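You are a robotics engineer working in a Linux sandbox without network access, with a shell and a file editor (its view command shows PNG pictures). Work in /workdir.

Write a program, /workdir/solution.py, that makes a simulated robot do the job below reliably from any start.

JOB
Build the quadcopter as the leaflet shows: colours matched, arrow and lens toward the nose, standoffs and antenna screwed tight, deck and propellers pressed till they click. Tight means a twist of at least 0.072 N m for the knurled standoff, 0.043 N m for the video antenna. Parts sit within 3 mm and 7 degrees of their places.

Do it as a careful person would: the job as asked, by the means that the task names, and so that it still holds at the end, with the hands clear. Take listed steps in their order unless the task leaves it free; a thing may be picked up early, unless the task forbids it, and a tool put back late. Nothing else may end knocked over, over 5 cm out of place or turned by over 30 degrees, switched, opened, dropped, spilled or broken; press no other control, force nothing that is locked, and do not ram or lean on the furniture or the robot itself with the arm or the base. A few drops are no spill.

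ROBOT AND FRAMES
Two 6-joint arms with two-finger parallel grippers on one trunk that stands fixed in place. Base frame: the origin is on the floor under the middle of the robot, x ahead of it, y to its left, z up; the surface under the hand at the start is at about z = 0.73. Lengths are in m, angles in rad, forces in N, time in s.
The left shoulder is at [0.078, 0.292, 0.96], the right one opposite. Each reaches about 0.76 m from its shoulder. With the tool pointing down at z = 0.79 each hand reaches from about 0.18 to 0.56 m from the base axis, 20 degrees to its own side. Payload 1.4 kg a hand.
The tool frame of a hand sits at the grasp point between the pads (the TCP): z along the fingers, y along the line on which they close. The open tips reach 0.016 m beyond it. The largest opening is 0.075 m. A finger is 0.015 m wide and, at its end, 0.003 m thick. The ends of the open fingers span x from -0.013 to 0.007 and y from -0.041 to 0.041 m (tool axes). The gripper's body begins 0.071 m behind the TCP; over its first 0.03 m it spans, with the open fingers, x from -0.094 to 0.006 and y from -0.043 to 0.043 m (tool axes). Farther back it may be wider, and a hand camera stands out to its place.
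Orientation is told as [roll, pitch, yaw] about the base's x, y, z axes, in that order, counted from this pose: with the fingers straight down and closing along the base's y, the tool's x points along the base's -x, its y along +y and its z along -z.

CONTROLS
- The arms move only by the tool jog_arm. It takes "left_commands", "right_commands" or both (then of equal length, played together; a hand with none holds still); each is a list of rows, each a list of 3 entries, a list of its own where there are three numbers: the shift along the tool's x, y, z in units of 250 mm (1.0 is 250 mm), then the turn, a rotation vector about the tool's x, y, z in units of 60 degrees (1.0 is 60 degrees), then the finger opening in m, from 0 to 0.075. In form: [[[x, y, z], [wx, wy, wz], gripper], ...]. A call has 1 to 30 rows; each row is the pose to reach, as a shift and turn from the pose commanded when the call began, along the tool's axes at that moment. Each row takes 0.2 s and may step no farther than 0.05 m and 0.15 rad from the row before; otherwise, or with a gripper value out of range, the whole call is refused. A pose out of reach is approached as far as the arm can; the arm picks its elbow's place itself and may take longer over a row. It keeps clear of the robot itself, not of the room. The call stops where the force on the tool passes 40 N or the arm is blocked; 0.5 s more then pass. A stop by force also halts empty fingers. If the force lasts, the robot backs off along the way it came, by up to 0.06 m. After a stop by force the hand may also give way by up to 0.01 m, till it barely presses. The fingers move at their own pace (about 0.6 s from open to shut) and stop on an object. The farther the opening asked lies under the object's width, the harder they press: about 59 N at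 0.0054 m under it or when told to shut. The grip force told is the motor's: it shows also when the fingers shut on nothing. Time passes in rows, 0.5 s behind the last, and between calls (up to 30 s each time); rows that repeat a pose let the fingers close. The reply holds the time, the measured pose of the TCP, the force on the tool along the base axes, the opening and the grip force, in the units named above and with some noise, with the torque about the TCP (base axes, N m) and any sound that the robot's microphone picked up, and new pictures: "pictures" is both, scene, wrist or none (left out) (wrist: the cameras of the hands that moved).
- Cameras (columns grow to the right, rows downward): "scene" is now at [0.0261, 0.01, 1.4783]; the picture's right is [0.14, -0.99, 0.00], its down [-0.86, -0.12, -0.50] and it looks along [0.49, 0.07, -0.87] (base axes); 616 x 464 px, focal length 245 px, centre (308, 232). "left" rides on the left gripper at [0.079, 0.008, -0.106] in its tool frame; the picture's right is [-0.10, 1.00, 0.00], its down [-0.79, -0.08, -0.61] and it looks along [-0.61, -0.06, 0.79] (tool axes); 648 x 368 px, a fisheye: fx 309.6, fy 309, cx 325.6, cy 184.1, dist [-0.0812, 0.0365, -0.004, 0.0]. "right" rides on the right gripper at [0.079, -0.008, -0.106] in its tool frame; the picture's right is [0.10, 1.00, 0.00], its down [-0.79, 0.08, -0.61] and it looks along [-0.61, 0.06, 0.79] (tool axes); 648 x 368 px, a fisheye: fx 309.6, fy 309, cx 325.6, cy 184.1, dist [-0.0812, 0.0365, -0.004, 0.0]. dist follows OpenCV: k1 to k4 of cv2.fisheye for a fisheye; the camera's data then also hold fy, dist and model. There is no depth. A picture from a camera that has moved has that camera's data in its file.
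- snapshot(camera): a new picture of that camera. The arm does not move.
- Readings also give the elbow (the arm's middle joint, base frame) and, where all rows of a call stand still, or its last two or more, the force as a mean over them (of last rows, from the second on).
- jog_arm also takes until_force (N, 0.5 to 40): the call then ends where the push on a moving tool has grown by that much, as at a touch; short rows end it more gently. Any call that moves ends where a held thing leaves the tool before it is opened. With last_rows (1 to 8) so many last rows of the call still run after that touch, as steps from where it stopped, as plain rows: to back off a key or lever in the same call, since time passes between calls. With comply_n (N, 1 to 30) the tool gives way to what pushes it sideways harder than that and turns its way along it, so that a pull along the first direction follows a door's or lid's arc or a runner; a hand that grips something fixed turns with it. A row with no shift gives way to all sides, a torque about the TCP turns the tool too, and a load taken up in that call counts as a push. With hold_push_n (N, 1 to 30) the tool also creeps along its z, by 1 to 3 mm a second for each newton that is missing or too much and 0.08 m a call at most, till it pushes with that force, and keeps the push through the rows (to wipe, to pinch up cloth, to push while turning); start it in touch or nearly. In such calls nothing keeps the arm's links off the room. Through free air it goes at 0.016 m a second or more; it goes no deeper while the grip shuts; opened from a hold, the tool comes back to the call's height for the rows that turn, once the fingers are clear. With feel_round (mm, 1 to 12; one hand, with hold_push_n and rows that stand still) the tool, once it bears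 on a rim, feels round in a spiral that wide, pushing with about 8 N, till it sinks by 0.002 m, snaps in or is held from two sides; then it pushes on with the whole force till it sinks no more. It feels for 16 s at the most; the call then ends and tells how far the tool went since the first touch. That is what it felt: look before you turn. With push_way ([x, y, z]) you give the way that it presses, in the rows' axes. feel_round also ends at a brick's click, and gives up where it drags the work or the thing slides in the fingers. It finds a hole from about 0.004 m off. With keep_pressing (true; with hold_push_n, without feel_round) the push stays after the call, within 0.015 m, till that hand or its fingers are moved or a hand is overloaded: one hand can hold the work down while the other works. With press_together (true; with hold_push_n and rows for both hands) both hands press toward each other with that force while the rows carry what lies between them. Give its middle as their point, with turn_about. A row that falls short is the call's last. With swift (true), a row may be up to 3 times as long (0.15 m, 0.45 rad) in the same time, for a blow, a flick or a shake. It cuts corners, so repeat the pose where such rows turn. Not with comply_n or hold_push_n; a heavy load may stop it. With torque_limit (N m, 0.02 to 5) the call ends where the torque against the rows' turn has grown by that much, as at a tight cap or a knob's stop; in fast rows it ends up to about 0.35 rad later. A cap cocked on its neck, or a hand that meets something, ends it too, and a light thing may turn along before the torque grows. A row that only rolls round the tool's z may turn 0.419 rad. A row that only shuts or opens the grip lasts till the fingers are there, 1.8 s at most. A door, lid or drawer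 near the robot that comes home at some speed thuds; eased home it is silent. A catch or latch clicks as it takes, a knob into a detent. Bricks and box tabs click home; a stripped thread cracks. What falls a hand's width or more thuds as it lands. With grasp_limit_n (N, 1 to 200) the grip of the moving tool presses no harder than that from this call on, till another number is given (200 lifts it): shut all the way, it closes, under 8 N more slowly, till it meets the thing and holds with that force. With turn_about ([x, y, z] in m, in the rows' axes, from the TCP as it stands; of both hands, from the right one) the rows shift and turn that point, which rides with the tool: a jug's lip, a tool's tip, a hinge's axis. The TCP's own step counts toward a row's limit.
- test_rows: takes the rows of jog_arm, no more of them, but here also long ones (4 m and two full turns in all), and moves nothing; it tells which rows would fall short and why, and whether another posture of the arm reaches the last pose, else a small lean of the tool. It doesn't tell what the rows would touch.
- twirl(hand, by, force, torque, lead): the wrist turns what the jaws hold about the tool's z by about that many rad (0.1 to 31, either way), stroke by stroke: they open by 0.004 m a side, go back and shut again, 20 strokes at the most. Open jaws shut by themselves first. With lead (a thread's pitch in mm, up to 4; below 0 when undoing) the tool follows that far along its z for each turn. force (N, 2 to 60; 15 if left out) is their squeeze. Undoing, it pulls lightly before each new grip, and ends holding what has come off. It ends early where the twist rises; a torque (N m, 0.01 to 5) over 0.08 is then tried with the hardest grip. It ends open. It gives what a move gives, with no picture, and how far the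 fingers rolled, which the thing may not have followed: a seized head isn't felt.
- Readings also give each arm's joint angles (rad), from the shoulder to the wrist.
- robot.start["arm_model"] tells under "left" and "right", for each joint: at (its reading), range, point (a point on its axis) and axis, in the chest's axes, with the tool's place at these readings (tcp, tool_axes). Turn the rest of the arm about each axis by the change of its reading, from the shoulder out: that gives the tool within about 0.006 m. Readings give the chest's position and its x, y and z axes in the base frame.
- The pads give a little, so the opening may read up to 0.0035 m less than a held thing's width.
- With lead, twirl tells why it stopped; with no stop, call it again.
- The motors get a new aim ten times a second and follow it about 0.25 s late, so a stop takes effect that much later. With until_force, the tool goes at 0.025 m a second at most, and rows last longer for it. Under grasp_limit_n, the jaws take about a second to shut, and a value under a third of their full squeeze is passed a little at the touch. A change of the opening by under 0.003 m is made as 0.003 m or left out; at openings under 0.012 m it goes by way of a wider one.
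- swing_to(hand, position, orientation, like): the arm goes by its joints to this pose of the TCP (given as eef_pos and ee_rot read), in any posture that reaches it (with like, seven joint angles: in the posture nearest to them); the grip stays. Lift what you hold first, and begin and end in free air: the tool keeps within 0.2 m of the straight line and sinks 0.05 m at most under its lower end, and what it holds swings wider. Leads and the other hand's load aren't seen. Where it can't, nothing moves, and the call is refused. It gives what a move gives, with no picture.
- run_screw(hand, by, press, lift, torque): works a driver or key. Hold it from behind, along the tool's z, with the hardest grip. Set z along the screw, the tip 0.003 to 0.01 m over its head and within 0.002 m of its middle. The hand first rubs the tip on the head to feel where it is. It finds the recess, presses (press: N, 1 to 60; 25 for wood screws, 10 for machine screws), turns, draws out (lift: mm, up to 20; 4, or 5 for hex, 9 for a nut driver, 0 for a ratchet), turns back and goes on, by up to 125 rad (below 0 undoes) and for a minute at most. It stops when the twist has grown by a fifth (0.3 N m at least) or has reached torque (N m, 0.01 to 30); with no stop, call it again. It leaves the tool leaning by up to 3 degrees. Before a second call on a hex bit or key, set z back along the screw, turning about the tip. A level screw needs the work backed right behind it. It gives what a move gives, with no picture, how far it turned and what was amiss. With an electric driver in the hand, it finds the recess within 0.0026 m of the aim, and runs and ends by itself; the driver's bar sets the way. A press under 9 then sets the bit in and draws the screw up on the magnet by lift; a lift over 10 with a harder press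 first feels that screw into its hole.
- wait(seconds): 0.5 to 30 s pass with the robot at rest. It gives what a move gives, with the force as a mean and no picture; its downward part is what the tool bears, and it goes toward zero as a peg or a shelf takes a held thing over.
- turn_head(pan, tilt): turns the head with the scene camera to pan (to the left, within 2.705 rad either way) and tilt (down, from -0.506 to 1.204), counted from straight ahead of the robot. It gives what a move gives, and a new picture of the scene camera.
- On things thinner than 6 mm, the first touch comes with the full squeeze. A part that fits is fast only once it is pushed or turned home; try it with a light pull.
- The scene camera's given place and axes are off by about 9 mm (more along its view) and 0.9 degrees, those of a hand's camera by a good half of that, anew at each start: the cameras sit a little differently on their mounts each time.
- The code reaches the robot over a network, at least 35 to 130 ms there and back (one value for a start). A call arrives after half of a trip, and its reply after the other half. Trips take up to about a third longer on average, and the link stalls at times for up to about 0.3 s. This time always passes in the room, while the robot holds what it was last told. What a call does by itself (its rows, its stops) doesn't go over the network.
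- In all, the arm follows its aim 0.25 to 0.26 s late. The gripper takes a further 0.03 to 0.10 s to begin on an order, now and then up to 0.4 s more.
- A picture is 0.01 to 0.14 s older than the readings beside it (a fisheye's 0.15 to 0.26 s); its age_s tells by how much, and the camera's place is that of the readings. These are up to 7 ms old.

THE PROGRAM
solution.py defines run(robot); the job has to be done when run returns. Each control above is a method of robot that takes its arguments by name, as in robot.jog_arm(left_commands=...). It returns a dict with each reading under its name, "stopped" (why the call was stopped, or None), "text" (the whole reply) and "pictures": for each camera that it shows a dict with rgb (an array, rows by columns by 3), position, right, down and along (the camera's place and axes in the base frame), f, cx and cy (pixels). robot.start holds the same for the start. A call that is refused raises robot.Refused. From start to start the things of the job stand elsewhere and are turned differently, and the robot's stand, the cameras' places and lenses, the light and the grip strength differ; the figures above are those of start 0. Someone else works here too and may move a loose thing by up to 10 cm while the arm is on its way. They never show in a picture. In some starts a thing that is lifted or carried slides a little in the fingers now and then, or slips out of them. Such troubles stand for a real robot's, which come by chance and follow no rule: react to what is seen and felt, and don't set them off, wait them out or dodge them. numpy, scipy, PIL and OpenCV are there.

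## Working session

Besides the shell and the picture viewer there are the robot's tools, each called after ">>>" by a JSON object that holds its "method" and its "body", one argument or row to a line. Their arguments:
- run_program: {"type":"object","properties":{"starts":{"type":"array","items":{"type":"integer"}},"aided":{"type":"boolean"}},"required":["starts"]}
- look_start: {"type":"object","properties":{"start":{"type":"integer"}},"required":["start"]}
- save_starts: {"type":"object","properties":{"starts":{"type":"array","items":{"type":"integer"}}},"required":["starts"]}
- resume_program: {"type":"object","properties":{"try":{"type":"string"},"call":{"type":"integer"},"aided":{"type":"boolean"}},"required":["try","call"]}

Start 0 reads:
clock: 0.0
left_eef_pos: [0.2833, 0.1772, 1.0181]
left_ee_rot: [0.007, 0.0, -0.002]
left_ft_force: [-0.3, -0.7, -0.8]
left_wrist_torque: [-0.01, 0.0, -0.01]
left_finger_gap: 0.0749
left_finger_force: 0.1
left_joint angles: [0.435, 0.096, 0.0, 1.573, 1.477, 1.578, 0.433]
left_elbow: [0.1009, 0.2811, 1.2232]
right_eef_pos: [0.3169, -0.1075, 0.9825]
right_ee_rot: [-0.002, -0.009, 0.002]
right_ft_force: [-0.7, -0.3, -0.5]
right_wrist_torque: [0.0, -0.02, 0.02]
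right_finger_gap: 0.0749
right_finger_force: 0.1
right_joint angles: [0.572, 0.323, 0.0, 1.436, 1.375, 1.576, 0.569]
right_elbow: [0.1471, -0.244, 1.21]
chest position: [-0.0001, 0.0002, 0.9601]
chest axes: [[1.0, -0.0002, 0.0], [0.0002, 1.0, 0.0], [0.0, 0.0, 1.0]]
head pan, tilt: [0.138, 1.051]
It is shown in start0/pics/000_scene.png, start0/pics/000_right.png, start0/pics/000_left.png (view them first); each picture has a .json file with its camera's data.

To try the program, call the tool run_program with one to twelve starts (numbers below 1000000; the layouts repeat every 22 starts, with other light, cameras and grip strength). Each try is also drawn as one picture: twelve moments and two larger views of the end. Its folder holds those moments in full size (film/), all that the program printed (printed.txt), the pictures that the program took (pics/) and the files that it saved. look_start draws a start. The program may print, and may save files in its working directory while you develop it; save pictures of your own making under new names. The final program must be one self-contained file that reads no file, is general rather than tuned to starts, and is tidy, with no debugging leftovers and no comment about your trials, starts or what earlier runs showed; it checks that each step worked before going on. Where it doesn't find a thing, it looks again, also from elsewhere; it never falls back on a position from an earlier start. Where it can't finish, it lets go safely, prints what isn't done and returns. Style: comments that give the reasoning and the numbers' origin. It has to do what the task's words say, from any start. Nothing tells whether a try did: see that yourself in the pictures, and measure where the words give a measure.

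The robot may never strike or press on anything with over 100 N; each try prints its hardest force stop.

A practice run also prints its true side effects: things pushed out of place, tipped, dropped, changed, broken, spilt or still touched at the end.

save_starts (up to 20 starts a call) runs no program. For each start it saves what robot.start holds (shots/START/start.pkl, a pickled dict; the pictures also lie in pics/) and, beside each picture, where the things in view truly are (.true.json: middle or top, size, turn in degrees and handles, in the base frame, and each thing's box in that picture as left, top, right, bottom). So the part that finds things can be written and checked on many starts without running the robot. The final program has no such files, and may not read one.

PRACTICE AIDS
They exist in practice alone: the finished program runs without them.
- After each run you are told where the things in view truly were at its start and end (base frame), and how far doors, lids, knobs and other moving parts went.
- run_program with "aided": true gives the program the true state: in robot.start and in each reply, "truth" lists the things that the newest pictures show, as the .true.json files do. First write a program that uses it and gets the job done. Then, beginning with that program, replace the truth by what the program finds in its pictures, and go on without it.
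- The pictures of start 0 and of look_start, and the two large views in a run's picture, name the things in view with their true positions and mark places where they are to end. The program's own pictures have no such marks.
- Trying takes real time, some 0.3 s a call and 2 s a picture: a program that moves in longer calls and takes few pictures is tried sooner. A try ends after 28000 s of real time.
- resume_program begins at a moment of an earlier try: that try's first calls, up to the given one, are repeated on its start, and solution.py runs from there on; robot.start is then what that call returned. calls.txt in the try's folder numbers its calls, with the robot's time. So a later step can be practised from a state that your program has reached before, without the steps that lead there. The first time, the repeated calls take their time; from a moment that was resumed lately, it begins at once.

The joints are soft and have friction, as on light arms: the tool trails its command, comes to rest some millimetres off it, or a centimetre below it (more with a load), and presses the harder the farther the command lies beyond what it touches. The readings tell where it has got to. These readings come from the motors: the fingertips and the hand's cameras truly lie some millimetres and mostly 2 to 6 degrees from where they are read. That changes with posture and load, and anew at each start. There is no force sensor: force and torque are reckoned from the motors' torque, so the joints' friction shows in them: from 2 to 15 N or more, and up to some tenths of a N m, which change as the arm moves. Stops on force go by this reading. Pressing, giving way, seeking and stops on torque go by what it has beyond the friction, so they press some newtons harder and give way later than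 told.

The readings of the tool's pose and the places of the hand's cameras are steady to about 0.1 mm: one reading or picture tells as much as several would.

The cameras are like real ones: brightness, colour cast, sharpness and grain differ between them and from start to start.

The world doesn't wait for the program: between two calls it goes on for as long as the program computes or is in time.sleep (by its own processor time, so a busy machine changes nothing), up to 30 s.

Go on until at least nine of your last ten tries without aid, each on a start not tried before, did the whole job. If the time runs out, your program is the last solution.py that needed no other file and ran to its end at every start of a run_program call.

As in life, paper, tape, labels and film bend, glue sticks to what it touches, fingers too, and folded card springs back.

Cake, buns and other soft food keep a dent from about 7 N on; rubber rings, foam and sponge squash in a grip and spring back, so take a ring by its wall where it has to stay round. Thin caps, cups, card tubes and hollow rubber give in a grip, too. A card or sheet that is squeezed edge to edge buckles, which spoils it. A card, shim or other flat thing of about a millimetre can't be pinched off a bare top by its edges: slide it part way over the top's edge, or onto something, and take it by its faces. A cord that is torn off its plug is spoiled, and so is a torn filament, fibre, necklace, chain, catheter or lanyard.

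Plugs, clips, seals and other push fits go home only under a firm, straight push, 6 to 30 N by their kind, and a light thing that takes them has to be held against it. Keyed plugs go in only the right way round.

```bash
cd /workdir; ls -laR . | head -50; cat start0/pics/*.json; nproc; free -g; python3 -c "import cv2, scipy, numpy, PIL; print(cv2.__version__, scipy.__version__, numpy.__version__, PIL.__version__)"; pip list 2>/dev/null
```

```text
.:
total 16
drwxr-xr-x  4 agent agent 4096 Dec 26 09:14 .
drwxr-xr-x 22 root  root  4096 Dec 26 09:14 ..
drwxr-xr-x  2 agent agent 4096 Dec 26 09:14 pics
drwxr-xr-x  3 agent agent 4096 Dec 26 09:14 start0

./pics:
total 8
drwxr-xr-x 2 agent agent 4096 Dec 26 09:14 .
drwxr-xr-x 4 agent agent 4096 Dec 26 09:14 ..

./start0:
total 12
drwxr-xr-x 3 agent agent 4096 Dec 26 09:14 .
drwxr-xr-x 4 agent agent 4096 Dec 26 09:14 ..
drwxr-xr-x 2 agent agent 4096 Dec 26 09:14 pics

./start0/pics:
total 1200
drwxr-xr-x 2 agent agent   4096 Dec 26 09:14 .
drwxr-xr-x 3 agent agent   4096 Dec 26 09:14 ..
-rw-r--r-- 1 agent agent    272 Jan  1  1970 000_left.json
-rw-r--r-- 1 agent agent 374106 Jan  1  1970 000_left.png
-rw-r--r-- 1 agent agent    272 Jan  1  1970 000_right.json
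-rw-r--r-- 1 agent agent 391880 Jan  1  1970 000_right.png
-rw-r--r-- 1 agent agent    196 Jan  1  1970 000_scene.json
-rw-r--r-- 1 agent agent 437313 Jan  1  1970 000_scene.png
{"position": [0.2038, 0.1839, 1.1244], "right": [0.0992, 0.9951, 0.0077], "down": [0.7871, -0.0832, 0.6112], "along": [0.6088, -0.0545, -0.7915], "f": 309.6, "cx": 325.6, "cy": 184.1, "fy": 309.0, "dist": [-0.0812, 0.0365, -0.004, 0.0], "model": "fisheye", "age_s": 0.211}{"position": [0.2368, -0.1156, 1.0887], "right": [-0.1004, 0.9949, -0.002], "down": [0.7816, 0.0801, 0.6186], "along": [0.6156, 0.0605, -0.7857], "f": 309.6, "cx": 325.6, "cy": 184.1, "fy": 309.0, "dist": [-0.0812, 0.0365, -0.004, 0.0], "model": "fisheye", "age_s": 0.226}{"position": [0.0261, 0.01, 1.4783], "right": [0.1374, -0.9905, 0.0], "down": [-0.8592, -0.1192, -0.4976], "along": [0.4929, 0.0684, -0.8674], "f": 245.0, "cx": 308.0, "cy": 232.0, "age_s": 0.099}2
               total        used        free      shared  buff/cache   available
Mem:               3           0           3           0           0           3
Swap:              0           0           0
4.12.0 1.16.1 2.3.5 12.3.0
```

View /workdir/start0/pics/000_scene.png

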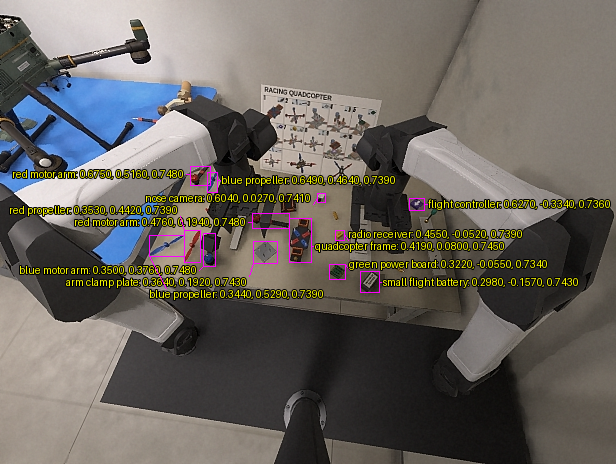

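View /workdir/start0/pics/000_right.png

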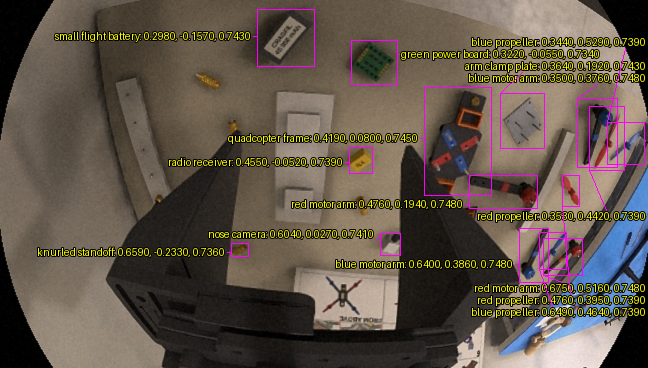

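View /workdir/start0/pics/000_left.png

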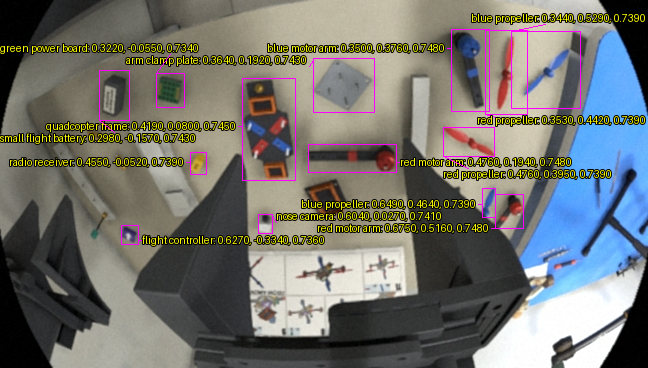

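>>> {"method": "save_starts", "body": {
  "starts": [0,1,2,3,4,5,6,7,8,9,10,11,12,13,14,15,16,17,18,19]
}}

```text
shots/0: start.pkl, pics/000_scene.true.json, pics/000_right.true.json, pics/000_left.true.json
shots/1: start.pkl, pics/000_scene.true.json, pics/000_right.true.json, pics/000_left.true.json
shots/2: start.pkl, pics/000_scene.true.json, pics/000_right.true.json, pics/000_left.true.json
shots/3: start.pkl, pics/000_scene.true.json, pics/000_right.true.json, pics/000_left.true.json
shots/4: start.pkl, pics/000_scene.true.json, pics/000_right.true.json, pics/000_left.true.json
shots/5: start.pkl, pics/000_scene.true.json, pics/000_right.true.json, pics/000_left.true.json
shots/6: start.pkl, pics/000_scene.true.json, pics/000_right.true.json, pics/000_left.true.json
shots/7: start.pkl, pics/000_scene.true.json, pics/000_right.true.json, pics/000_left.true.json
shots/8: start.pkl, pics/000_scene.true.json, pics/000_right.true.json, pics/000_left.true.json
shots/9: start.pkl, pics/000_scene.true.json, pics/000_right.true.json, pics/000_left.true.json
shots/10: start.pkl, pics/000_scene.true.json, pics/000_right.true.json, pics/000_left.true.json
shots/11: start.pkl, pics/000_scene.true.json, pics/000_right.true.json, pics/000_left.true.json
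shots/12: start.pkl, pics/000_scene.true.json, pics/000_right.true.json, pics/000_left.true.json
shots/13: start.pkl, pics/000_scene.true.json, pics/000_right.true.json, pics/000_left.true.json
shots/14: start.pkl, pics/000_scene.true.json, pics/000_right.true.json, pics/000_left.true.json
shots/15: start.pkl, pics/000_scene.true.json, pics/000_right.true.json, pics/000_left.true.json
shots/16: start.pkl, pics/000_scene.true.json, pics/000_right.true.json, pics/000_left.true.json
shots/17: start.pkl, pics/000_scene.true.json, pics/000_right.true.json, pics/000_left.true.json
shots/18: start.pkl, pics/000_scene.true.json, pics/000_right.true.json, pics/000_left.true.json
shots/19: start.pkl, pics/000_scene.true.json, pics/000_right.true.json, pics/000_left.true.json
```

>>> {"method": "look_start", "body": {
  "start": 1
}}

```text
clock: 0.0
left_eef_pos: [0.2644, 0.0654, 0.9895]
left_ee_rot: [-0.014, 0.0, -0.003]
left_ft_force: [-0.6, 0.4, -0.6]
left_wrist_torque: [-0.02, -0.02, 0.01]
left_finger_gap: 0.0751
left_finger_force: 0.1
left_joint angles: [0.752, 0.258, 0.0, 1.494, 1.379, 1.56, 0.75]
left_elbow: [0.124, 0.2398, 1.2151]
right_eef_pos: [0.3272, -0.2198, 0.9923]
right_ee_rot: [0.007, 0.0, 0.0]
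right_ft_force: [-1.2, 0.4, -0.5]
right_wrist_torque: [0.0, 0.02, 0.02]
right_finger_gap: 0.0751
right_finger_force: 0.1
right_joint angles: [0.248, 0.188, 0.0, 1.569, 1.382, 1.564, 0.25]
right_elbow: [0.1269, -0.2831, 1.2189]
chest position: [0.0001, 0.0, 0.9599]
chest axes: [[1.0, -0.0002, 0.0], [0.0002, 1.0, 0.0], [0.0, 0.0, 1.0]]
head pan, tilt: [0.01, 1.103]
pictures: runs/002_start1/pics/000_scene.png, runs/002_start1/pics/000_right.png, runs/002_start1/pics/000_left.png
```

```bash
cd /workdir; for c in scene left right; do echo == $c; cat shots/0/pics/000_$c.true.json; echo; done; python3 -c "
import pickle
s=pickle.load(open('shots/0/start.pkl','rb'))
for k,v in s.items():
    if k=='pictures':
        for c,p in v.items(): print(c,{a:(b if a!='rgb' else b.shape) for a,b in p.items()})
    else: print(k,':',v)
"
```

```text
== scene
{"time_s": 0.0, "things": [{"name": "quadcopter frame", "centre": [0.419, 0.08, 0.745], "size": [0.064, 0.166, 0.031], "yaw": -93.0, "tilt": 0, "foot_top_z": [0.73, 0.761], "box": [289, 218, 311, 262]}, {"name": "red motor arm", "centre": [0.675, 0.516, 0.748], "size": [0.131, 0.029, 0.048], "yaw": 172.0, "tilt": 8, "foot_top_z": [0.715, 0.781], "box": [190, 166, 210, 185]}, {"name": "blue motor arm", "centre": [0.35, 0.376, 0.748], "size": [0.131, 0.029, 0.048], "yaw": -159.0, "tilt": 8, "foot_top_z": [0.715, 0.781], "box": [203, 233, 215, 266]}, {"name": "red motor arm", "centre": [0.476, 0.194, 0.748], "size": [0.131, 0.029, 0.048], "yaw": 89.0, "tilt": 8, "foot_top_z": [0.715, 0.781], "box": [252, 213, 289, 228]}, {"name": "blue motor arm", "centre": [0.64, 0.386, 0.748], "size": [0.131, 0.029, 0.048], "yaw": 4.0, "tilt": 8, "foot_top_z": [0.715, 0.781]}, {"name": "arm clamp plate", "centre": [0.364, 0.192, 0.743], "size": [0.058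, 0.058, 0.026], "yaw": 51.0, "tilt": 0, "foot_top_z": [0.73, 0.755], "box": [253, 241, 277, 263]}, {"name": "green power board", "centre": [0.322, -0.055, 0.734], "size": [0.036, 0.036, 0.009], "yaw": -119.0, "tilt": 0, "foot_top_z": [0.73, 0.739], "box": [329, 264, 345, 279]}, {"name": "flight controller", "centre": [0.627, -0.334, 0.736], "size": [0.036, 0.036, 0.012], "yaw": 48.0, "tilt": 0, "foot_top_z": [0.73, 0.742], "box": [409, 198, 424, 210]}, {"name": "nose camera", "centre": [0.604, 0.027, 0.741], "size": [0.022, 0.033, 0.023], "yaw": 72.0, "tilt": 0, "foot_top_z": [0.73, 0.753], "box": [317, 193, 325, 202]}, {"name": "radio receiver", "centre": [0.455, -0.052, 0.739], "size": [0.026, 0.016, 0.019], "yaw": 136.0, "tilt": 0, "foot_top_z": [0.73, 0.749], "box": [335, 230, 344, 240]}, {"name": "small flight battery", "centre": [0.298, -0.157, 0.743], "size": [0.03, 0.06, 0.027], "yaw": 56.0, "tilt": 0, "foot_top_z": [0.73, 0.757], "box": [360, 271, 379, 292]}, {"name": "red propeller", "centre": [0.353, 0.442, 0.739], "size": [0.124, 0.016, 0.018], "yaw": -4.0, "tilt": 0, "foot_top_z": [0.73, 0.748], "box": [184, 230, 200, 262]}, {"name": "blue propeller", "centre": [0.344, 0.529, 0.739], "size": [0.124, 0.016, 0.018], "yaw": -45.0, "tilt": 0, "foot_top_z": [0.73, 0.748], "box": [149, 235, 184, 256]}, {"name": "red propeller", "centre": [0.476, 0.395, 0.739], "size": [0.124, 0.016, 0.018], "yaw": -121.0, "tilt": 0, "foot_top_z": [0.73, 0.748]}, {"name": "blue propeller", "centre": [0.649, 0.464, 0.739], "size": [0.124, 0.016, 0.018], "yaw": 177.0, "tilt": 0, "foot_top_z": [0.73, 0.748], "box": [207, 172, 217, 192]}, {"name": "knurled standoff", "centre": [0.659, -0.233, 0.736], "size": [0.012, 0.012, 0.036], "yaw": -136.0, "tilt": 90, "foot_top_z": [0.728, 0.743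]}]}
== left
{"time_s": 0.0, "things": [{"name": "quadcopter frame", "centre": [0.419, 0.08, 0.745], "size": [0.064, 0.166, 0.031], "yaw": -93.0, "tilt": 0, "foot_top_z": [0.73, 0.761], "box": [242, 78, 295, 180]}, {"name": "red motor arm", "centre": [0.675, 0.516, 0.748], "size": [0.131, 0.029, 0.048], "yaw": 172.0, "tilt": 8, "foot_top_z": [0.715, 0.781], "box": [495, 194, 523, 228]}, {"name": "blue motor arm", "centre": [0.35, 0.376, 0.748], "size": [0.131, 0.029, 0.048], "yaw": -159.0, "tilt": 8, "foot_top_z": [0.715, 0.781], "box": [451, 29, 489, 111]}, {"name": "red motor arm", "centre": [0.476, 0.194, 0.748], "size": [0.131, 0.029, 0.048], "yaw": 89.0, "tilt": 8, "foot_top_z": [0.715, 0.781], "box": [308, 144, 396, 172]}, {"name": "blue motor arm", "centre": [0.64, 0.386, 0.748], "size": [0.131, 0.029, 0.048], "yaw": 4.0, "tilt": 8, "foot_top_z": [0.715, 0.781]}, {"name": "arm clamp plate", "centre": [0.364, 0.192, 0.743], "size": [0.058, 0.058, 0.026], "yaw": 51.0, "tilt": 0, "foot_top_z": [0.73, 0.755], "box": [313, 58, 374, 112]}, {"name": "green power board", "centre": [0.322, -0.055, 0.734], "size": [0.036, 0.036, 0.009], "yaw": -119.0, "tilt": 0, "foot_top_z": [0.73, 0.739], "box": [156, 73, 184, 107]}, {"name": "flight controller", "centre": [0.627, -0.334, 0.736], "size": [0.036, 0.036, 0.012], "yaw": 48.0, "tilt": 0, "foot_top_z": [0.73, 0.742], "box": [121, 225, 138, 244]}, {"name": "nose camera", "centre": [0.604, 0.027, 0.741], "size": [0.022, 0.033, 0.023], "yaw": 72.0, "tilt": 0, "foot_top_z": [0.73, 0.753], "box": [258, 214, 272, 233]}, {"name": "radio receiver", "centre": [0.455, -0.052, 0.739], "size": [0.026, 0.016, 0.019], "yaw": 136.0, "tilt": 0, "foot_top_z": [0.73, 0.749], "box": [190, 152, 206, 174]}, {"name": "small flight battery", "centre":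 [0.298, -0.157, 0.743], "size": [0.03, 0.06, 0.027], "yaw": 56.0, "tilt": 0, "foot_top_z": [0.73, 0.757], "box": [99, 70, 129, 120]}, {"name": "red propeller", "centre": [0.353, 0.442, 0.739], "size": [0.124, 0.016, 0.018], "yaw": -4.0, "tilt": 0, "foot_top_z": [0.73, 0.748], "box": [485, 30, 527, 114]}, {"name": "blue propeller", "centre": [0.344, 0.529, 0.739], "size": [0.124, 0.016, 0.018], "yaw": -45.0, "tilt": 0, "foot_top_z": [0.73, 0.748], "box": [511, 31, 580, 108]}, {"name": "red propeller", "centre": [0.476, 0.395, 0.739], "size": [0.124, 0.016, 0.018], "yaw": -121.0, "tilt": 0, "foot_top_z": [0.73, 0.748], "box": [443, 127, 494, 156]}, {"name": "blue propeller", "centre": [0.649, 0.464, 0.739], "size": [0.124, 0.016, 0.018], "yaw": 177.0, "tilt": 0, "foot_top_z": [0.73, 0.748], "box": [482, 188, 495, 217]}, {"name": "knurled standoff", "centre": [0.659, -0.233, 0.736], "size": [0.012, 0.012, 0.036], "yaw": -136.0, "tilt": 90, "foot_top_z": [0.728, 0.743]}]}
== right
{"time_s": 0.0, "things": [{"name": "quadcopter frame", "centre": [0.419, 0.08, 0.745], "size": [0.064, 0.166, 0.031], "yaw": -93.0, "tilt": 0, "foot_top_z": [0.73, 0.761], "box": [424, 87, 491, 195]}, {"name": "red motor arm", "centre": [0.675, 0.516, 0.748], "size": [0.131, 0.029, 0.048], "yaw": 172.0, "tilt": 8, "foot_top_z": [0.715, 0.781], "box": [543, 238, 582, 275]}, {"name": "blue motor arm", "centre": [0.35, 0.376, 0.748], "size": [0.131, 0.029, 0.048], "yaw": -159.0, "tilt": 8, "foot_top_z": [0.715, 0.781], "box": [577, 98, 617, 167]}, {"name": "red motor arm", "centre": [0.476, 0.194, 0.748], "size": [0.131, 0.029, 0.048], "yaw": 89.0, "tilt": 8, "foot_top_z": [0.715, 0.781], "box": [469, 175, 537, 208]}, {"name": "blue motor arm", "centre": [0.64, 0.386, 0.748], "size": [0.131, 0.029,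 0.048], "yaw": 4.0, "tilt": 8, "foot_top_z": [0.715, 0.781], "box": [519, 228, 548, 282]}, {"name": "arm clamp plate", "centre": [0.364, 0.192, 0.743], "size": [0.058, 0.058, 0.026], "yaw": 51.0, "tilt": 0, "foot_top_z": [0.73, 0.755], "box": [500, 93, 544, 148]}, {"name": "green power board", "centre": [0.322, -0.055, 0.734], "size": [0.036, 0.036, 0.009], "yaw": -119.0, "tilt": 0, "foot_top_z": [0.73, 0.739], "box": [351, 40, 397, 84]}, {"name": "flight controller", "centre": [0.627, -0.334, 0.736], "size": [0.036, 0.036, 0.012], "yaw": 48.0, "tilt": 0, "foot_top_z": [0.73, 0.742]}, {"name": "nose camera", "centre": [0.604, 0.027, 0.741], "size": [0.022, 0.033, 0.023], "yaw": 72.0, "tilt": 0, "foot_top_z": [0.73, 0.753], "box": [380, 233, 400, 255]}, {"name": "radio receiver", "centre": [0.455, -0.052, 0.739], "size": [0.026, 0.016, 0.019], "yaw": 136.0, "tilt": 0, "foot_top_z": [0.73, 0.749], "box": [349, 147, 372, 173]}, {"name": "small flight battery", "centre": [0.298, -0.157, 0.743], "size": [0.03, 0.06, 0.027], "yaw": 56.0, "tilt": 0, "foot_top_z": [0.73, 0.757], "box": [257, 9, 314, 66]}, {"name": "red propeller", "centre": [0.353, 0.442, 0.739], "size": [0.124, 0.016, 0.018], "yaw": -4.0, "tilt": 0, "foot_top_z": [0.73, 0.748], "box": [589, 106, 624, 170]}, {"name": "blue propeller", "centre": [0.344, 0.529, 0.739], "size": [0.124, 0.016, 0.018], "yaw": -45.0, "tilt": 0, "foot_top_z": [0.73, 0.748], "box": [607, 122, 644, 164]}, {"name": "red propeller", "centre": [0.476, 0.395, 0.739], "size": [0.124, 0.016, 0.018], "yaw": -121.0, "tilt": 0, "foot_top_z": [0.73, 0.748], "box": [562, 175, 579, 206]}, {"name": "blue propeller", "centre": [0.649, 0.464, 0.739], "size": [0.124, 0.016, 0.018], "yaw": 177.0, "tilt": 0, "foot_top_z": [0.73, 0.748], "box": [539, 232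, 566, 269]}, {"name": "knurled standoff", "centre": [0.659, -0.233, 0.736], "size": [0.012, 0.012, 0.036], "yaw": -136.0, "tilt": 90, "foot_top_z": [0.728, 0.743], "box": [231, 243, 248, 256]}]}
stopped : None
text : clock: 0.0
left_eef_pos: [0.2833, 0.1772, 1.0181]
left_ee_rot: [0.007, 0.0, -0.002]
left_ft_force: [-0.3, -0.7, -0.8]
left_wrist_torque: [-0.01, 0.0, -0.01]
left_finger_gap: 0.0749
left_finger_force: 0.1
left_joint angles: [0.435, 0.096, 0.0, 1.573, 1.477, 1.578, 0.433]
left_elbow: [0.1009, 0.2811, 1.2232]
right_eef_pos: [0.3169, -0.1075, 0.9825]
right_ee_rot: [-0.002, -0.009, 0.002]
right_ft_force: [-0.7, -0.3, -0.5]
right_wrist_torque: [0.0, -0.02, 0.02]
right_finger_gap: 0.0749
right_finger_force: 0.1
right_joint angles: [0.572, 0.323, 0.0, 1.436, 1.375, 1.576, 0.569]
right_elbow: [0.1471, -0.244, 1.21]
chest position: [-0.0001, 0.0002, 0.9601]
chest axes: [[1.0, -0.0002, 0.0], [0.0002, 1.0, 0.0], [0.0, 0.0, 1.0]]
head pan, tilt: [0.138, 1.051]
clock : 0.0
left_eef_pos : [0.2833, 0.1772, 1.0181]
left_ee_rot : [0.007, 0.0, -0.002]
left_ft_force : [-0.3, -0.7, -0.8]
left_wrist_torque : [-0.01, 0.0, -0.01]
left_finger_gap : 0.0749
left_finger_force : 0.1
left_joint angles : [0.435, 0.096, 0.0, 1.573, 1.477, 1.578, 0.433]
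left_elbow : [0.1009, 0.2811, 1.2232]
right_eef_pos : [0.3169, -0.1075, 0.9825]
right_ee_rot : [-0.002, -0.009, 0.002]
right_ft_force : [-0.7, -0.3, -0.5]
right_wrist_torque : [0.0, -0.02, 0.02]
right_finger_gap : 0.0749
right_finger_force : 0.1
right_joint angles : [0.572, 0.323, 0.0, 1.436, 1.375, 1.576, 0.569]
right_elbow : [0.1471, -0.244, 1.21]
chest position : [-0.0001, 0.0002, 0.9601]
chest axes : [[1.0, -0.0002, 0.0], [0.0002, 1.0, 0.0], [0.0, 0.0, 1.0]]
head pan, tilt : [0.138, 1.051]
scene {'position': array([0.0261, 0.01  , 1.4783]), 'right': array([ 0.1374, -0.9905,  0.    ]), 'down': array([-0.8592, -0.1192, -0.4976]), 'along': array([ 0.4929,  0.0684, -0.8674]), 'f': 245.0, 'cx': 308.0, 'cy': 232.0, 'age_s': 0.099, 'rgb': (464, 616, 3)}
right {'position': array([ 0.2368, -0.1156,  1.0887]), 'right': array([-0.1004,  0.9949, -0.002 ]), 'down': array([0.7816, 0.0801, 0.6186]), 'along': array([ 0.6156,  0.0605, -0.7857]), 'f': 309.6, 'cx': 325.6, 'cy': 184.1, 'fy': 309.0, 'dist': array([-0.0812,  0.0365, -0.004 ,  0.    ]), 'model': 'fisheye', 'age_s': 0.226, 'rgb': (368, 648, 3)}
left {'position': array([0.2038, 0.1839, 1.1244]), 'right': array([0.0992, 0.9951, 0.0077]), 'down': array([ 0.7871, -0.0832,  0.6112]), 'along': array([ 0.6088, -0.0545, -0.7915]), 'f': 309.6, 'cx': 325.6, 'cy': 184.1, 'fy': 309.0, 'dist': array([-0.0812,  0.0365, -0.004 ,  0.    ]), 'model': 'fisheye', 'age_s': 0.211, 'rgb': (368, 648, 3)}
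arm_model : {'left': {'at': [0.43441, 0.09634, 0.0, 1.57272, 1.47655, 1.5776, 0.43249], 'range': [[-2.58309, 3.01942], [-1.53589, 2.05949], [0.0, 0.0], [0.03491, 3.05433], [-1.53589, 1.53589], [0.03491, 3.10669], [-2.05949, 2.05949]], 'point': [[0.06, 0.3, -0.0409], [0.0781, 0.2916, 0.0], [0.0781, 0.2916, 0.0], [0.1012, 0.2809, 0.2628], [0.3277, 0.1758, 0.2985], [0.3632, 0.1593, 0.2243], [0.3274, 0.1762, 0.1892]], 'axis': [[0.0, 0.0, -1.0], [0.4209, 0.9071, 0.0], [0.0, 0.0, 0.0], [0.4209, 0.9071, 0.0], [0.4209, 0.9071, 0.0], [0.9071, -0.4209, -0.0038], [0.0006, -0.0077, 1.0]], 'slides': [False, False, False, False, False, False, False], 'tcp': [0.2833, 0.1773, 0.0582], 'tool_axes': [[-1.0, 0.002, 0.0006], [0.002, 1.0, 0.0077], [-0.0006, 0.0077, -1.0]]}, 'right': {'at': [0.57177, 0.32323, 0.0, 1.43641, 1.37567, 1.57586, 0.56933], 'range': [[-2.58309, 3.01942], [-1.53589, 2.05949], [0.0, 0.0], [0.03491, 3.05433], [-1.53589, 1.53589], [0.03491, 3.10669], [-2.05949, 2.05949]], 'point': [[0.06, -0.3, -0.0409], [0.0768, -0.2892, 0.0], [0.0768, -0.2892, 0.0], [0.1473, -0.2438, 0.2503], [0.3591, -0.1074, 0.2633], [0.3928, -0.0858, 0.1895], [0.3598, -0.1072, 0.154]], 'axis': [[0.0, 0.0, 1.0], [-0.5412, 0.8409, 0.0], [0.0, 0.0, 0.0], [-0.5412, 0.8409, 0.0], [-0.5412, 0.8409, 0.0], [-0.8409, -0.5412, -0.0063], [0.0081, -0.0009, -1.0]], 'slides': [False, False, False, False, False, False, False], 'tcp': [0.3169, -0.1075, 0.0226], 'tool_axes': [[-1.0, -0.0025, -0.0081], [-0.0025, 1.0, -0.0009], [0.0081, -0.0009, -1.0]]}}
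```

View /workdir/runs/002_start1/pics/000_scene.png

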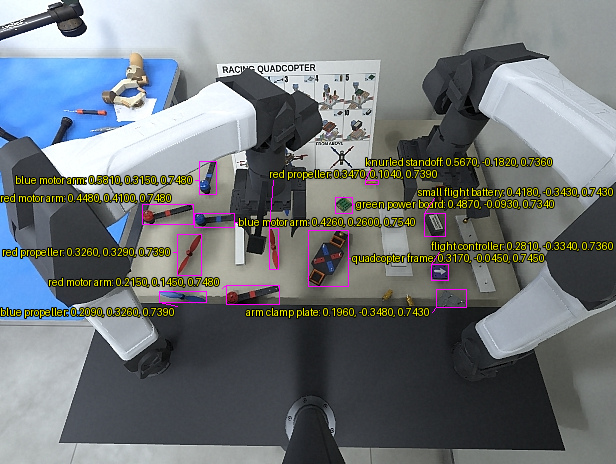

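```bash
cd /workdir; cat > lst.py <<'E'
import json,glob,sys
for s in range(20):
    seen={}
    for c in ('scene','left','right'):
        d=json.load(open(f'shots/{s}/pics/000_{c}.true.json'))
        for t in d['things']:
            seen[(t['name'],tuple(t['centre']))]=t
    print('== start',s)
    for k,t in sorted(seen.items()):
        print('  ',t['name'],t['centre'],t['size'],t['yaw'],t['tilt'],{a:b for a,b in t.items() if a not in('name','centre','size','yaw','tilt','box','foot_top_z')})
E
python3 lst.py | head -150; ls shots/0/pics
```

```text
== start 0
   arm clamp plate [0.364, 0.192, 0.743] [0.058, 0.058, 0.026] 51.0 0 {}
   blue motor arm [0.35, 0.376, 0.748] [0.131, 0.029, 0.048] -159.0 8 {}
   blue motor arm [0.64, 0.386, 0.748] [0.131, 0.029, 0.048] 4.0 8 {}
   blue propeller [0.344, 0.529, 0.739] [0.124, 0.016, 0.018] -45.0 0 {}
   blue propeller [0.649, 0.464, 0.739] [0.124, 0.016, 0.018] 177.0 0 {}
   flight controller [0.627, -0.334, 0.736] [0.036, 0.036, 0.012] 48.0 0 {}
   green power board [0.322, -0.055, 0.734] [0.036, 0.036, 0.009] -119.0 0 {}
   knurled standoff [0.659, -0.233, 0.736] [0.012, 0.012, 0.036] -136.0 90 {}
   nose camera [0.604, 0.027, 0.741] [0.022, 0.033, 0.023] 72.0 0 {}
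   quadcopter frame [0.419, 0.08, 0.745] [0.064, 0.166, 0.031] -93.0 0 {}
   radio receiver [0.455, -0.052, 0.739] [0.026, 0.016, 0.019] 136.0 0 {}
   red motor arm [0.476, 0.194, 0.748] [0.131, 0.029, 0.048] 89.0 8 {}
   red motor arm [0.675, 0.516, 0.748] [0.131, 0.029, 0.048] 172.0 8 {}
   red propeller [0.353, 0.442, 0.739] [0.124, 0.016, 0.018] -4.0 0 {}
   red propeller [0.476, 0.395, 0.739] [0.124, 0.016, 0.018] -121.0 0 {}
   small flight battery [0.298, -0.157, 0.743] [0.03, 0.06, 0.027] 56.0 0 {}
== start 1
   arm clamp plate [0.196, -0.348, 0.743] [0.058, 0.058, 0.026] 145.0 0 {}
   blue motor arm [0.426, 0.26, 0.754] [0.131, 0.029, 0.048] 97.0 0 {}
   blue motor arm [0.581, 0.315, 0.748] [0.131, 0.029, 0.048] 179.0 8 {}
   blue propeller [0.209, 0.326, 0.739] [0.124, 0.016, 0.018] -100.0 0 {}
   blue propeller [0.508, 0.078, 0.739] [0.124, 0.016, 0.018] -173.0 0 {}
   flight controller [0.281, -0.334, 0.736] [0.036, 0.036, 0.012] 178.0 0 {}
   green power board [0.487, -0.093, 0.734] [0.036, 0.036, 0.009] -47.0 0 {}
   knurled standoff [0.567, -0.182, 0.736] [0.012, 0.012, 0.036] 179.0 90 {}
   nose camera [0.665, -0.41, 0.741] [0.022, 0.033, 0.023] 132.0 0 {}
   quadcopter frame [0.317, -0.045, 0.745] [0.064, 0.166, 0.031] 61.0 0 {}
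   radio receiver [0.555, -0.29, 0.739] [0.026, 0.016, 0.019] -17.0 0 {}
   red motor arm [0.215, 0.145, 0.748] [0.131, 0.029, 0.048] 107.0 8 {}
   red motor arm [0.448, 0.41, 0.748] [0.131, 0.029, 0.048] 115.0 8 {}
   red propeller [0.326, 0.329, 0.739] [0.124, 0.016, 0.018] -18.0 0 {}
   red propeller [0.347, 0.104, 0.739] [0.124, 0.016, 0.018] 12.0 0 {}
   small flight battery [0.418, -0.343, 0.743] [0.03, 0.06, 0.027] -78.0 0 {}
== start 2
   arm clamp plate [0.339, -0.319, 0.754] [0.058, 0.058, 0.026] 8.0 17 {}
   blue motor arm [0.289, 0.095, 0.748] [0.131, 0.029, 0.048] -68.0 8 {}
   blue motor arm [0.622, 0.341, 0.748] [0.131, 0.029, 0.048] -180.0 8 {}
   blue propeller [0.279, 0.442, 0.739] [0.124, 0.016, 0.018] 175.0 0 {}
   blue propeller [0.426, 0.276, 0.739] [0.124, 0.016, 0.018] -29.0 0 {}
   flight controller [0.325, -0.336, 0.736] [0.036, 0.036, 0.012] -121.0 0 {}
   green power board [0.188, -0.117, 0.734] [0.036, 0.036, 0.009] 147.0 0 {}
   knurled standoff [0.561, -0.346, 0.736] [0.012, 0.012, 0.036] 0.0 90 {}
   nose camera [0.474, -0.134, 0.741] [0.022, 0.033, 0.023] -143.0 0 {}
   quadcopter frame [0.354, -0.122, 0.745] [0.064, 0.166, 0.031] -84.0 0 {}
   radio receiver [0.233, -0.237, 0.739] [0.026, 0.016, 0.019] 90.0 0 {}
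   red motor arm [0.21, 0.082, 0.748] [0.131, 0.029, 0.048] 87.0 8 {}
   red motor arm [0.342, -0.018, 0.748] [0.131, 0.029, 0.048] -176.0 8 {}
   red propeller [0.204, 0.258, 0.739] [0.124, 0.016, 0.018] 80.0 0 {}
   red propeller [0.332, 0.374, 0.739] [0.124, 0.016, 0.018] -165.0 0 {}
   small flight battery [0.481, -0.346, 0.743] [0.03, 0.06, 0.027] -78.0 0 {}
== start 3
   arm clamp plate [0.446, -0.137, 0.745] [0.058, 0.058, 0.026] -74.0 4 {}
   blue motor arm [0.441, 0.477, 0.748] [0.131, 0.029, 0.048] -20.0 8 {}
   blue motor arm [0.684, 0.314, 0.748] [0.131, 0.029, 0.048] 125.0 8 {}
   blue propeller [0.436, 0.12, 0.739] [0.124, 0.016, 0.018] -115.0 0 {}
   blue propeller [0.658, 0.429, 0.739] [0.124, 0.016, 0.018] 25.0 0 {}
   flight controller [0.533, 0.096, 0.736] [0.036, 0.036, 0.012] -159.0 0 {}
   green power board [0.628, -0.028, 0.734] [0.036, 0.036, 0.009] 53.0 0 {}
   knurled standoff [0.367, -0.336, 0.736] [0.012, 0.012, 0.036] -147.0 90 {}
   nose camera [0.635, -0.173, 0.741] [0.022, 0.033, 0.023] 69.0 0 {}
   quadcopter frame [0.324, -0.033, 0.745] [0.064, 0.166, 0.031] 13.0 0 {}
   radio receiver [0.771, -0.391, 0.739] [0.026, 0.016, 0.019] -28.0 0 {}
   red motor arm [0.309, 0.145, 0.748] [0.131, 0.029, 0.048] -106.0 8 {}
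   red motor arm [0.393, 0.335, 0.748] [0.131, 0.029, 0.048] 148.0 8 {}
   red propeller [0.517, 0.341, 0.739] [0.124, 0.016, 0.018] -116.0 0 {}
   red propeller [0.57, 0.192, 0.739] [0.124, 0.016, 0.018] -173.0 0 {}
   small flight battery [0.541, -0.062, 0.743] [0.03, 0.06, 0.027] 125.0 0 {}
== start 4
   arm clamp plate [0.507, -0.039, 0.743] [0.058, 0.058, 0.026] -42.0 0 {}
   blue motor arm [0.377, 0.195, 0.748] [0.131, 0.029, 0.048] 10.0 8 {}
   blue motor arm [0.676, 0.396, 0.748] [0.131, 0.029, 0.048] -21.0 8 {}
   blue propeller [0.517, 0.536, 0.739] [0.124, 0.016, 0.018] 97.0 0 {}
   blue propeller [0.745, 0.49, 0.739] [0.124, 0.016, 0.018] 6.0 0 {}
   flight controller [0.356, -0.326, 0.736] [0.036, 0.036, 0.012] 88.0 0 {}
   green power board [0.34, 0.057, 0.734] [0.036, 0.036, 0.009] -165.0 0 {}
   knurled standoff [0.457, -0.425, 0.736] [0.012, 0.012, 0.036] -89.0 90 {}
   nose camera [0.366, -0.253, 0.741] [0.022, 0.033, 0.023] 38.0 0 {}
   quadcopter frame [0.468, 0.097, 0.745] [0.064, 0.166, 0.031] 85.0 0 {}
   radio receiver [0.426, -0.055, 0.739] [0.026, 0.016, 0.019] 94.0 0 {}
   red motor arm [0.5, 0.365, 0.754] [0.131, 0.029, 0.048] 84.0 0 {}
   red motor arm [0.628, 0.126, 0.748] [0.131, 0.029, 0.048] -127.0 8 {}
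   red propeller [0.328, 0.321, 0.739] [0.124, 0.016, 0.018] 99.0 0 {}
   red propeller [0.391, 0.415, 0.739] [0.124, 0.016, 0.018] -108.0 0 {}
   small flight battery [0.764, -0.342, 0.743] [0.03, 0.06, 0.027] -125.0 0 {}
== start 5
   arm clamp plate [0.432, 0.067, 0.743] [0.058, 0.058, 0.026] 91.0 0 {}
   blue motor arm [0.499, 0.143, 0.748] [0.131, 0.029, 0.048] 170.0 8 {}
   blue motor arm [0.548, 0.032, 0.748] [0.131, 0.029, 0.048] -97.0 8 {}
   blue propeller [0.229, 0.304, 0.739] [0.124, 0.016, 0.018] 66.0 0 {}
   blue propeller [0.369, 0.431, 0.739] [0.124, 0.016, 0.018] 173.0 0 {}
   flight controller [0.562, -0.251, 0.736] [0.036, 0.036, 0.012] -177.0 0 {}
   green power board [0.224, -0.234, 0.734] [0.036, 0.036, 0.009] -53.0 0 {}
   knurled standoff [0.498, -0.356, 0.736] [0.012, 0.012, 0.036] -71.0 90 {}
   nose camera [0.664, -0.405, 0.741] [0.022, 0.033, 0.023] 107.0 0 {}
   quadcopter frame [0.315, -0.044, 0.745] [0.064, 0.166, 0.031] 67.0 0 {}
   radio receiver [0.564, -0.088, 0.739] [0.026, 0.016, 0.019] 178.0 0 {}
   red motor arm [0.269, 0.102, 0.748] [0.131, 0.029, 0.048] -130.0 8 {}
   red motor arm [0.349, 0.309, 0.748] [0.131, 0.029, 0.048] -162.0 8 {}
   red propeller [0.492, 0.024, 0.739] [0.124, 0.016, 0.018] -92.0 0 {}
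   red propeller [0.627, 0.287, 0.739] [0.124, 0.016, 0.018] 51.0 0 {}
   small flight battery [0.273, -0.407, 0.743] [0.03, 0.06, 0.027] 86.0 0 {}
== start 6
   arm clamp plate [0.587, -0.203, 0.743] [0.058, 0.058, 0.026] 47.0 0 {}
   blue motor arm [0.363, 0.083, 0.748] [0.131, 0.029, 0.048] -16.0 8 {}
   blue motor arm [0.561, 0.237, 0.748] [0.131, 0.029, 0.048] -179.0 8 {}
   blue propeller [0.283, 0.21, 0.739] [0.124, 0.016, 0.018] 106.0 0 {}
   blue propeller [0.428, 0.394, 0.739] [0.124, 0.016, 0.018] -178.0 0 {}
   flight controller [0.77, -0.407, 0.736] [0.036, 0.036, 0.012] -60.0 0 {}
   green power board [0.323, -0.247, 0.734] [0.036, 0.036, 0.009] -126.0 0 {}
   knurled standoff [0.479, -0.119, 0.736] [0.012, 0.012, 0.036] 65.0 90 {}
   nose camera [0.386, -0.397, 0.741] [0.022, 0.033, 0.023] -87.0 0 {}
   quadcopter frame [0.37, -0.061, 0.745] [0.064, 0.166, 0.031] 2.0 0 {}
   radio receiver [0.542, -0.366, 0.739] [0.026, 0.016, 0.019] 107.0 0 {}
   red motor arm [0.353, 0.2, 0.754] [0.131, 0.029, 0.048] 93.0 0 {}
   red motor arm [0.639, 0.346, 0.748] [0.131, 0.029, 0.048] -117.0 8 {}
   red propeller [0.477, 0.303, 0.739] [0.124, 0.016, 0.018] 20.0 0 {}
   red propeller [0.619, -0.053, 0.739] [0.124, 0.016, 0.018] -113.0 0 {}
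   small flight battery [0.689, -0.301, 0.743] [0.03, 0.06, 0.027] 137.0 0 {}
== start 7
   arm clamp plate [0.536, -0.174, 0.751] [0.058, 0.058, 0.026] -30.0 12 {}
   blue motor arm [0.412, 0.518, 0.748] [0.131, 0.029, 0.048] -9.0 8 {}
   blue motor arm [0.562, 0.06, 0.748] [0.131, 0.029, 0.048] 49.0 8 {}
   blue propeller [0.512, 0.388, 0.739] [0.124, 0.016, 0.018] -92.0 0 {}
   blue propeller [0.559, 0.233, 0.739] [0.124, 0.016, 0.018] -157.0 0 {}
   flight controller [0.357, -0.233, 0.736] [0.036, 0.036, 0.012] -114.0 0 {}
   green power board [0.635, -0.07, 0.734] [0.036, 0.036, 0.009] -172.0 0 {}
   knurled standoff [0.454, 0.004, 0.736] [0.012, 0.012, 0.036] -103.0 90 {}
   nose camera [0.411, 0.065, 0.741] [0.022, 0.033, 0.023] -104.0 0 {}
   quadcopter frame [0.296, 0.143, 0.745] [0.064, 0.166, 0.031] 25.0 0 {}
   radio receiver [0.637, -0.31, 0.739] [0.026, 0.016, 0.019] 3.0 0 {}
   red motor arm [0.396, 0.393, 0.748] [0.131, 0.029, 0.048] 44.0 8 {}
   red motor arm [0.476, 0.164, 0.748] [0.131, 0.029, 0.048] -179.0 8 {}
   red propeller [0.292, 0.382, 0.739] [0.124, 0.016, 0.018] 101.0 0 {}
   red propeller [0.63, 0.547, 0.739] [0.124, 0.016, 0.018] -7.0 0 {}
   small flight battery [0.576, -0.281, 0.743] [0.03, 0.06, 0.027] -24.0 0 {}
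== start 8
   arm clamp plate [0.286, -0.223, 0.746] [0.058, 0.058, 0.026] 70.0 6 {}
   blue motor arm [0.502, 0.251, 0.748] [0.131, 0.029, 0.048] 4.0 8 {}
   blue motor arm [0.546, 0.146, 0.748] [0.131, 0.029, 0.048] -175.0 8 {}
   blue propeller [0.413, 0.33, 0.739] [0.124, 0.016, 0.018] -91.0 0 {}
   blue propeller [0.653, 0.219, 0.739] [0.124, 0.016, 0.018] -88.0 0 {}
   flight controller [0.466, -0.09, 0.736] [0.036, 0.036, 0.012] -159.0 0 {}
   green power board [0.75, -0.465, 0.734] [0.036, 0.036, 0.009] 113.0 0 {}
   knurled standoff [0.626, -0.43, 0.736] [0.012, 0.012, 0.036] 168.0 90 {}
   nose camera [0.586, -0.349, 0.741] [0.022, 0.033, 0.023] 110.0 0 {}
   quadcopter frame [0.357, -0.031, 0.745] [0.064, 0.166, 0.031] -10.0 0 {}
   radio receiver [0.659, -0.363, 0.739] [0.026, 0.016, 0.019] 127.0 0 {}
   red motor arm [0.384, 0.153, 0.748] [0.131, 0.029, 0.048] 0.0 8 {}
   red motor arm [0.529, 0.0, 0.748] [0.131, 0.029, 0.048] -148.0 8 {}
000_left.json
000_left.png
000_left.true.json
000_right.json
000_right.png
000_right.true.json
000_scene.json
000_scene.png
000_scene.true.json
```

```bash
cd /workdir; mkdir -p v; python3 -c "
import pickle,cv2,numpy as np
ims=[]
for s in range(20):
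    st=pickle.load(open(f'shots/{s}/start.pkl','rb'))
    ims.append(st['pictures']['scene']['rgb'][:,:,::-1])
for k in range(0,20,4):
    m=np.vstack([np.hstack(ims[k:k+2]),np.hstack(ims[k+2:k+4])])
    cv2.imwrite(f'v/sc{k}.png',cv2.resize(m,None,fx=1.5,fy=1.5,interpolation=cv2.INTER_CUBIC))
"
```

```text
(no output)
```

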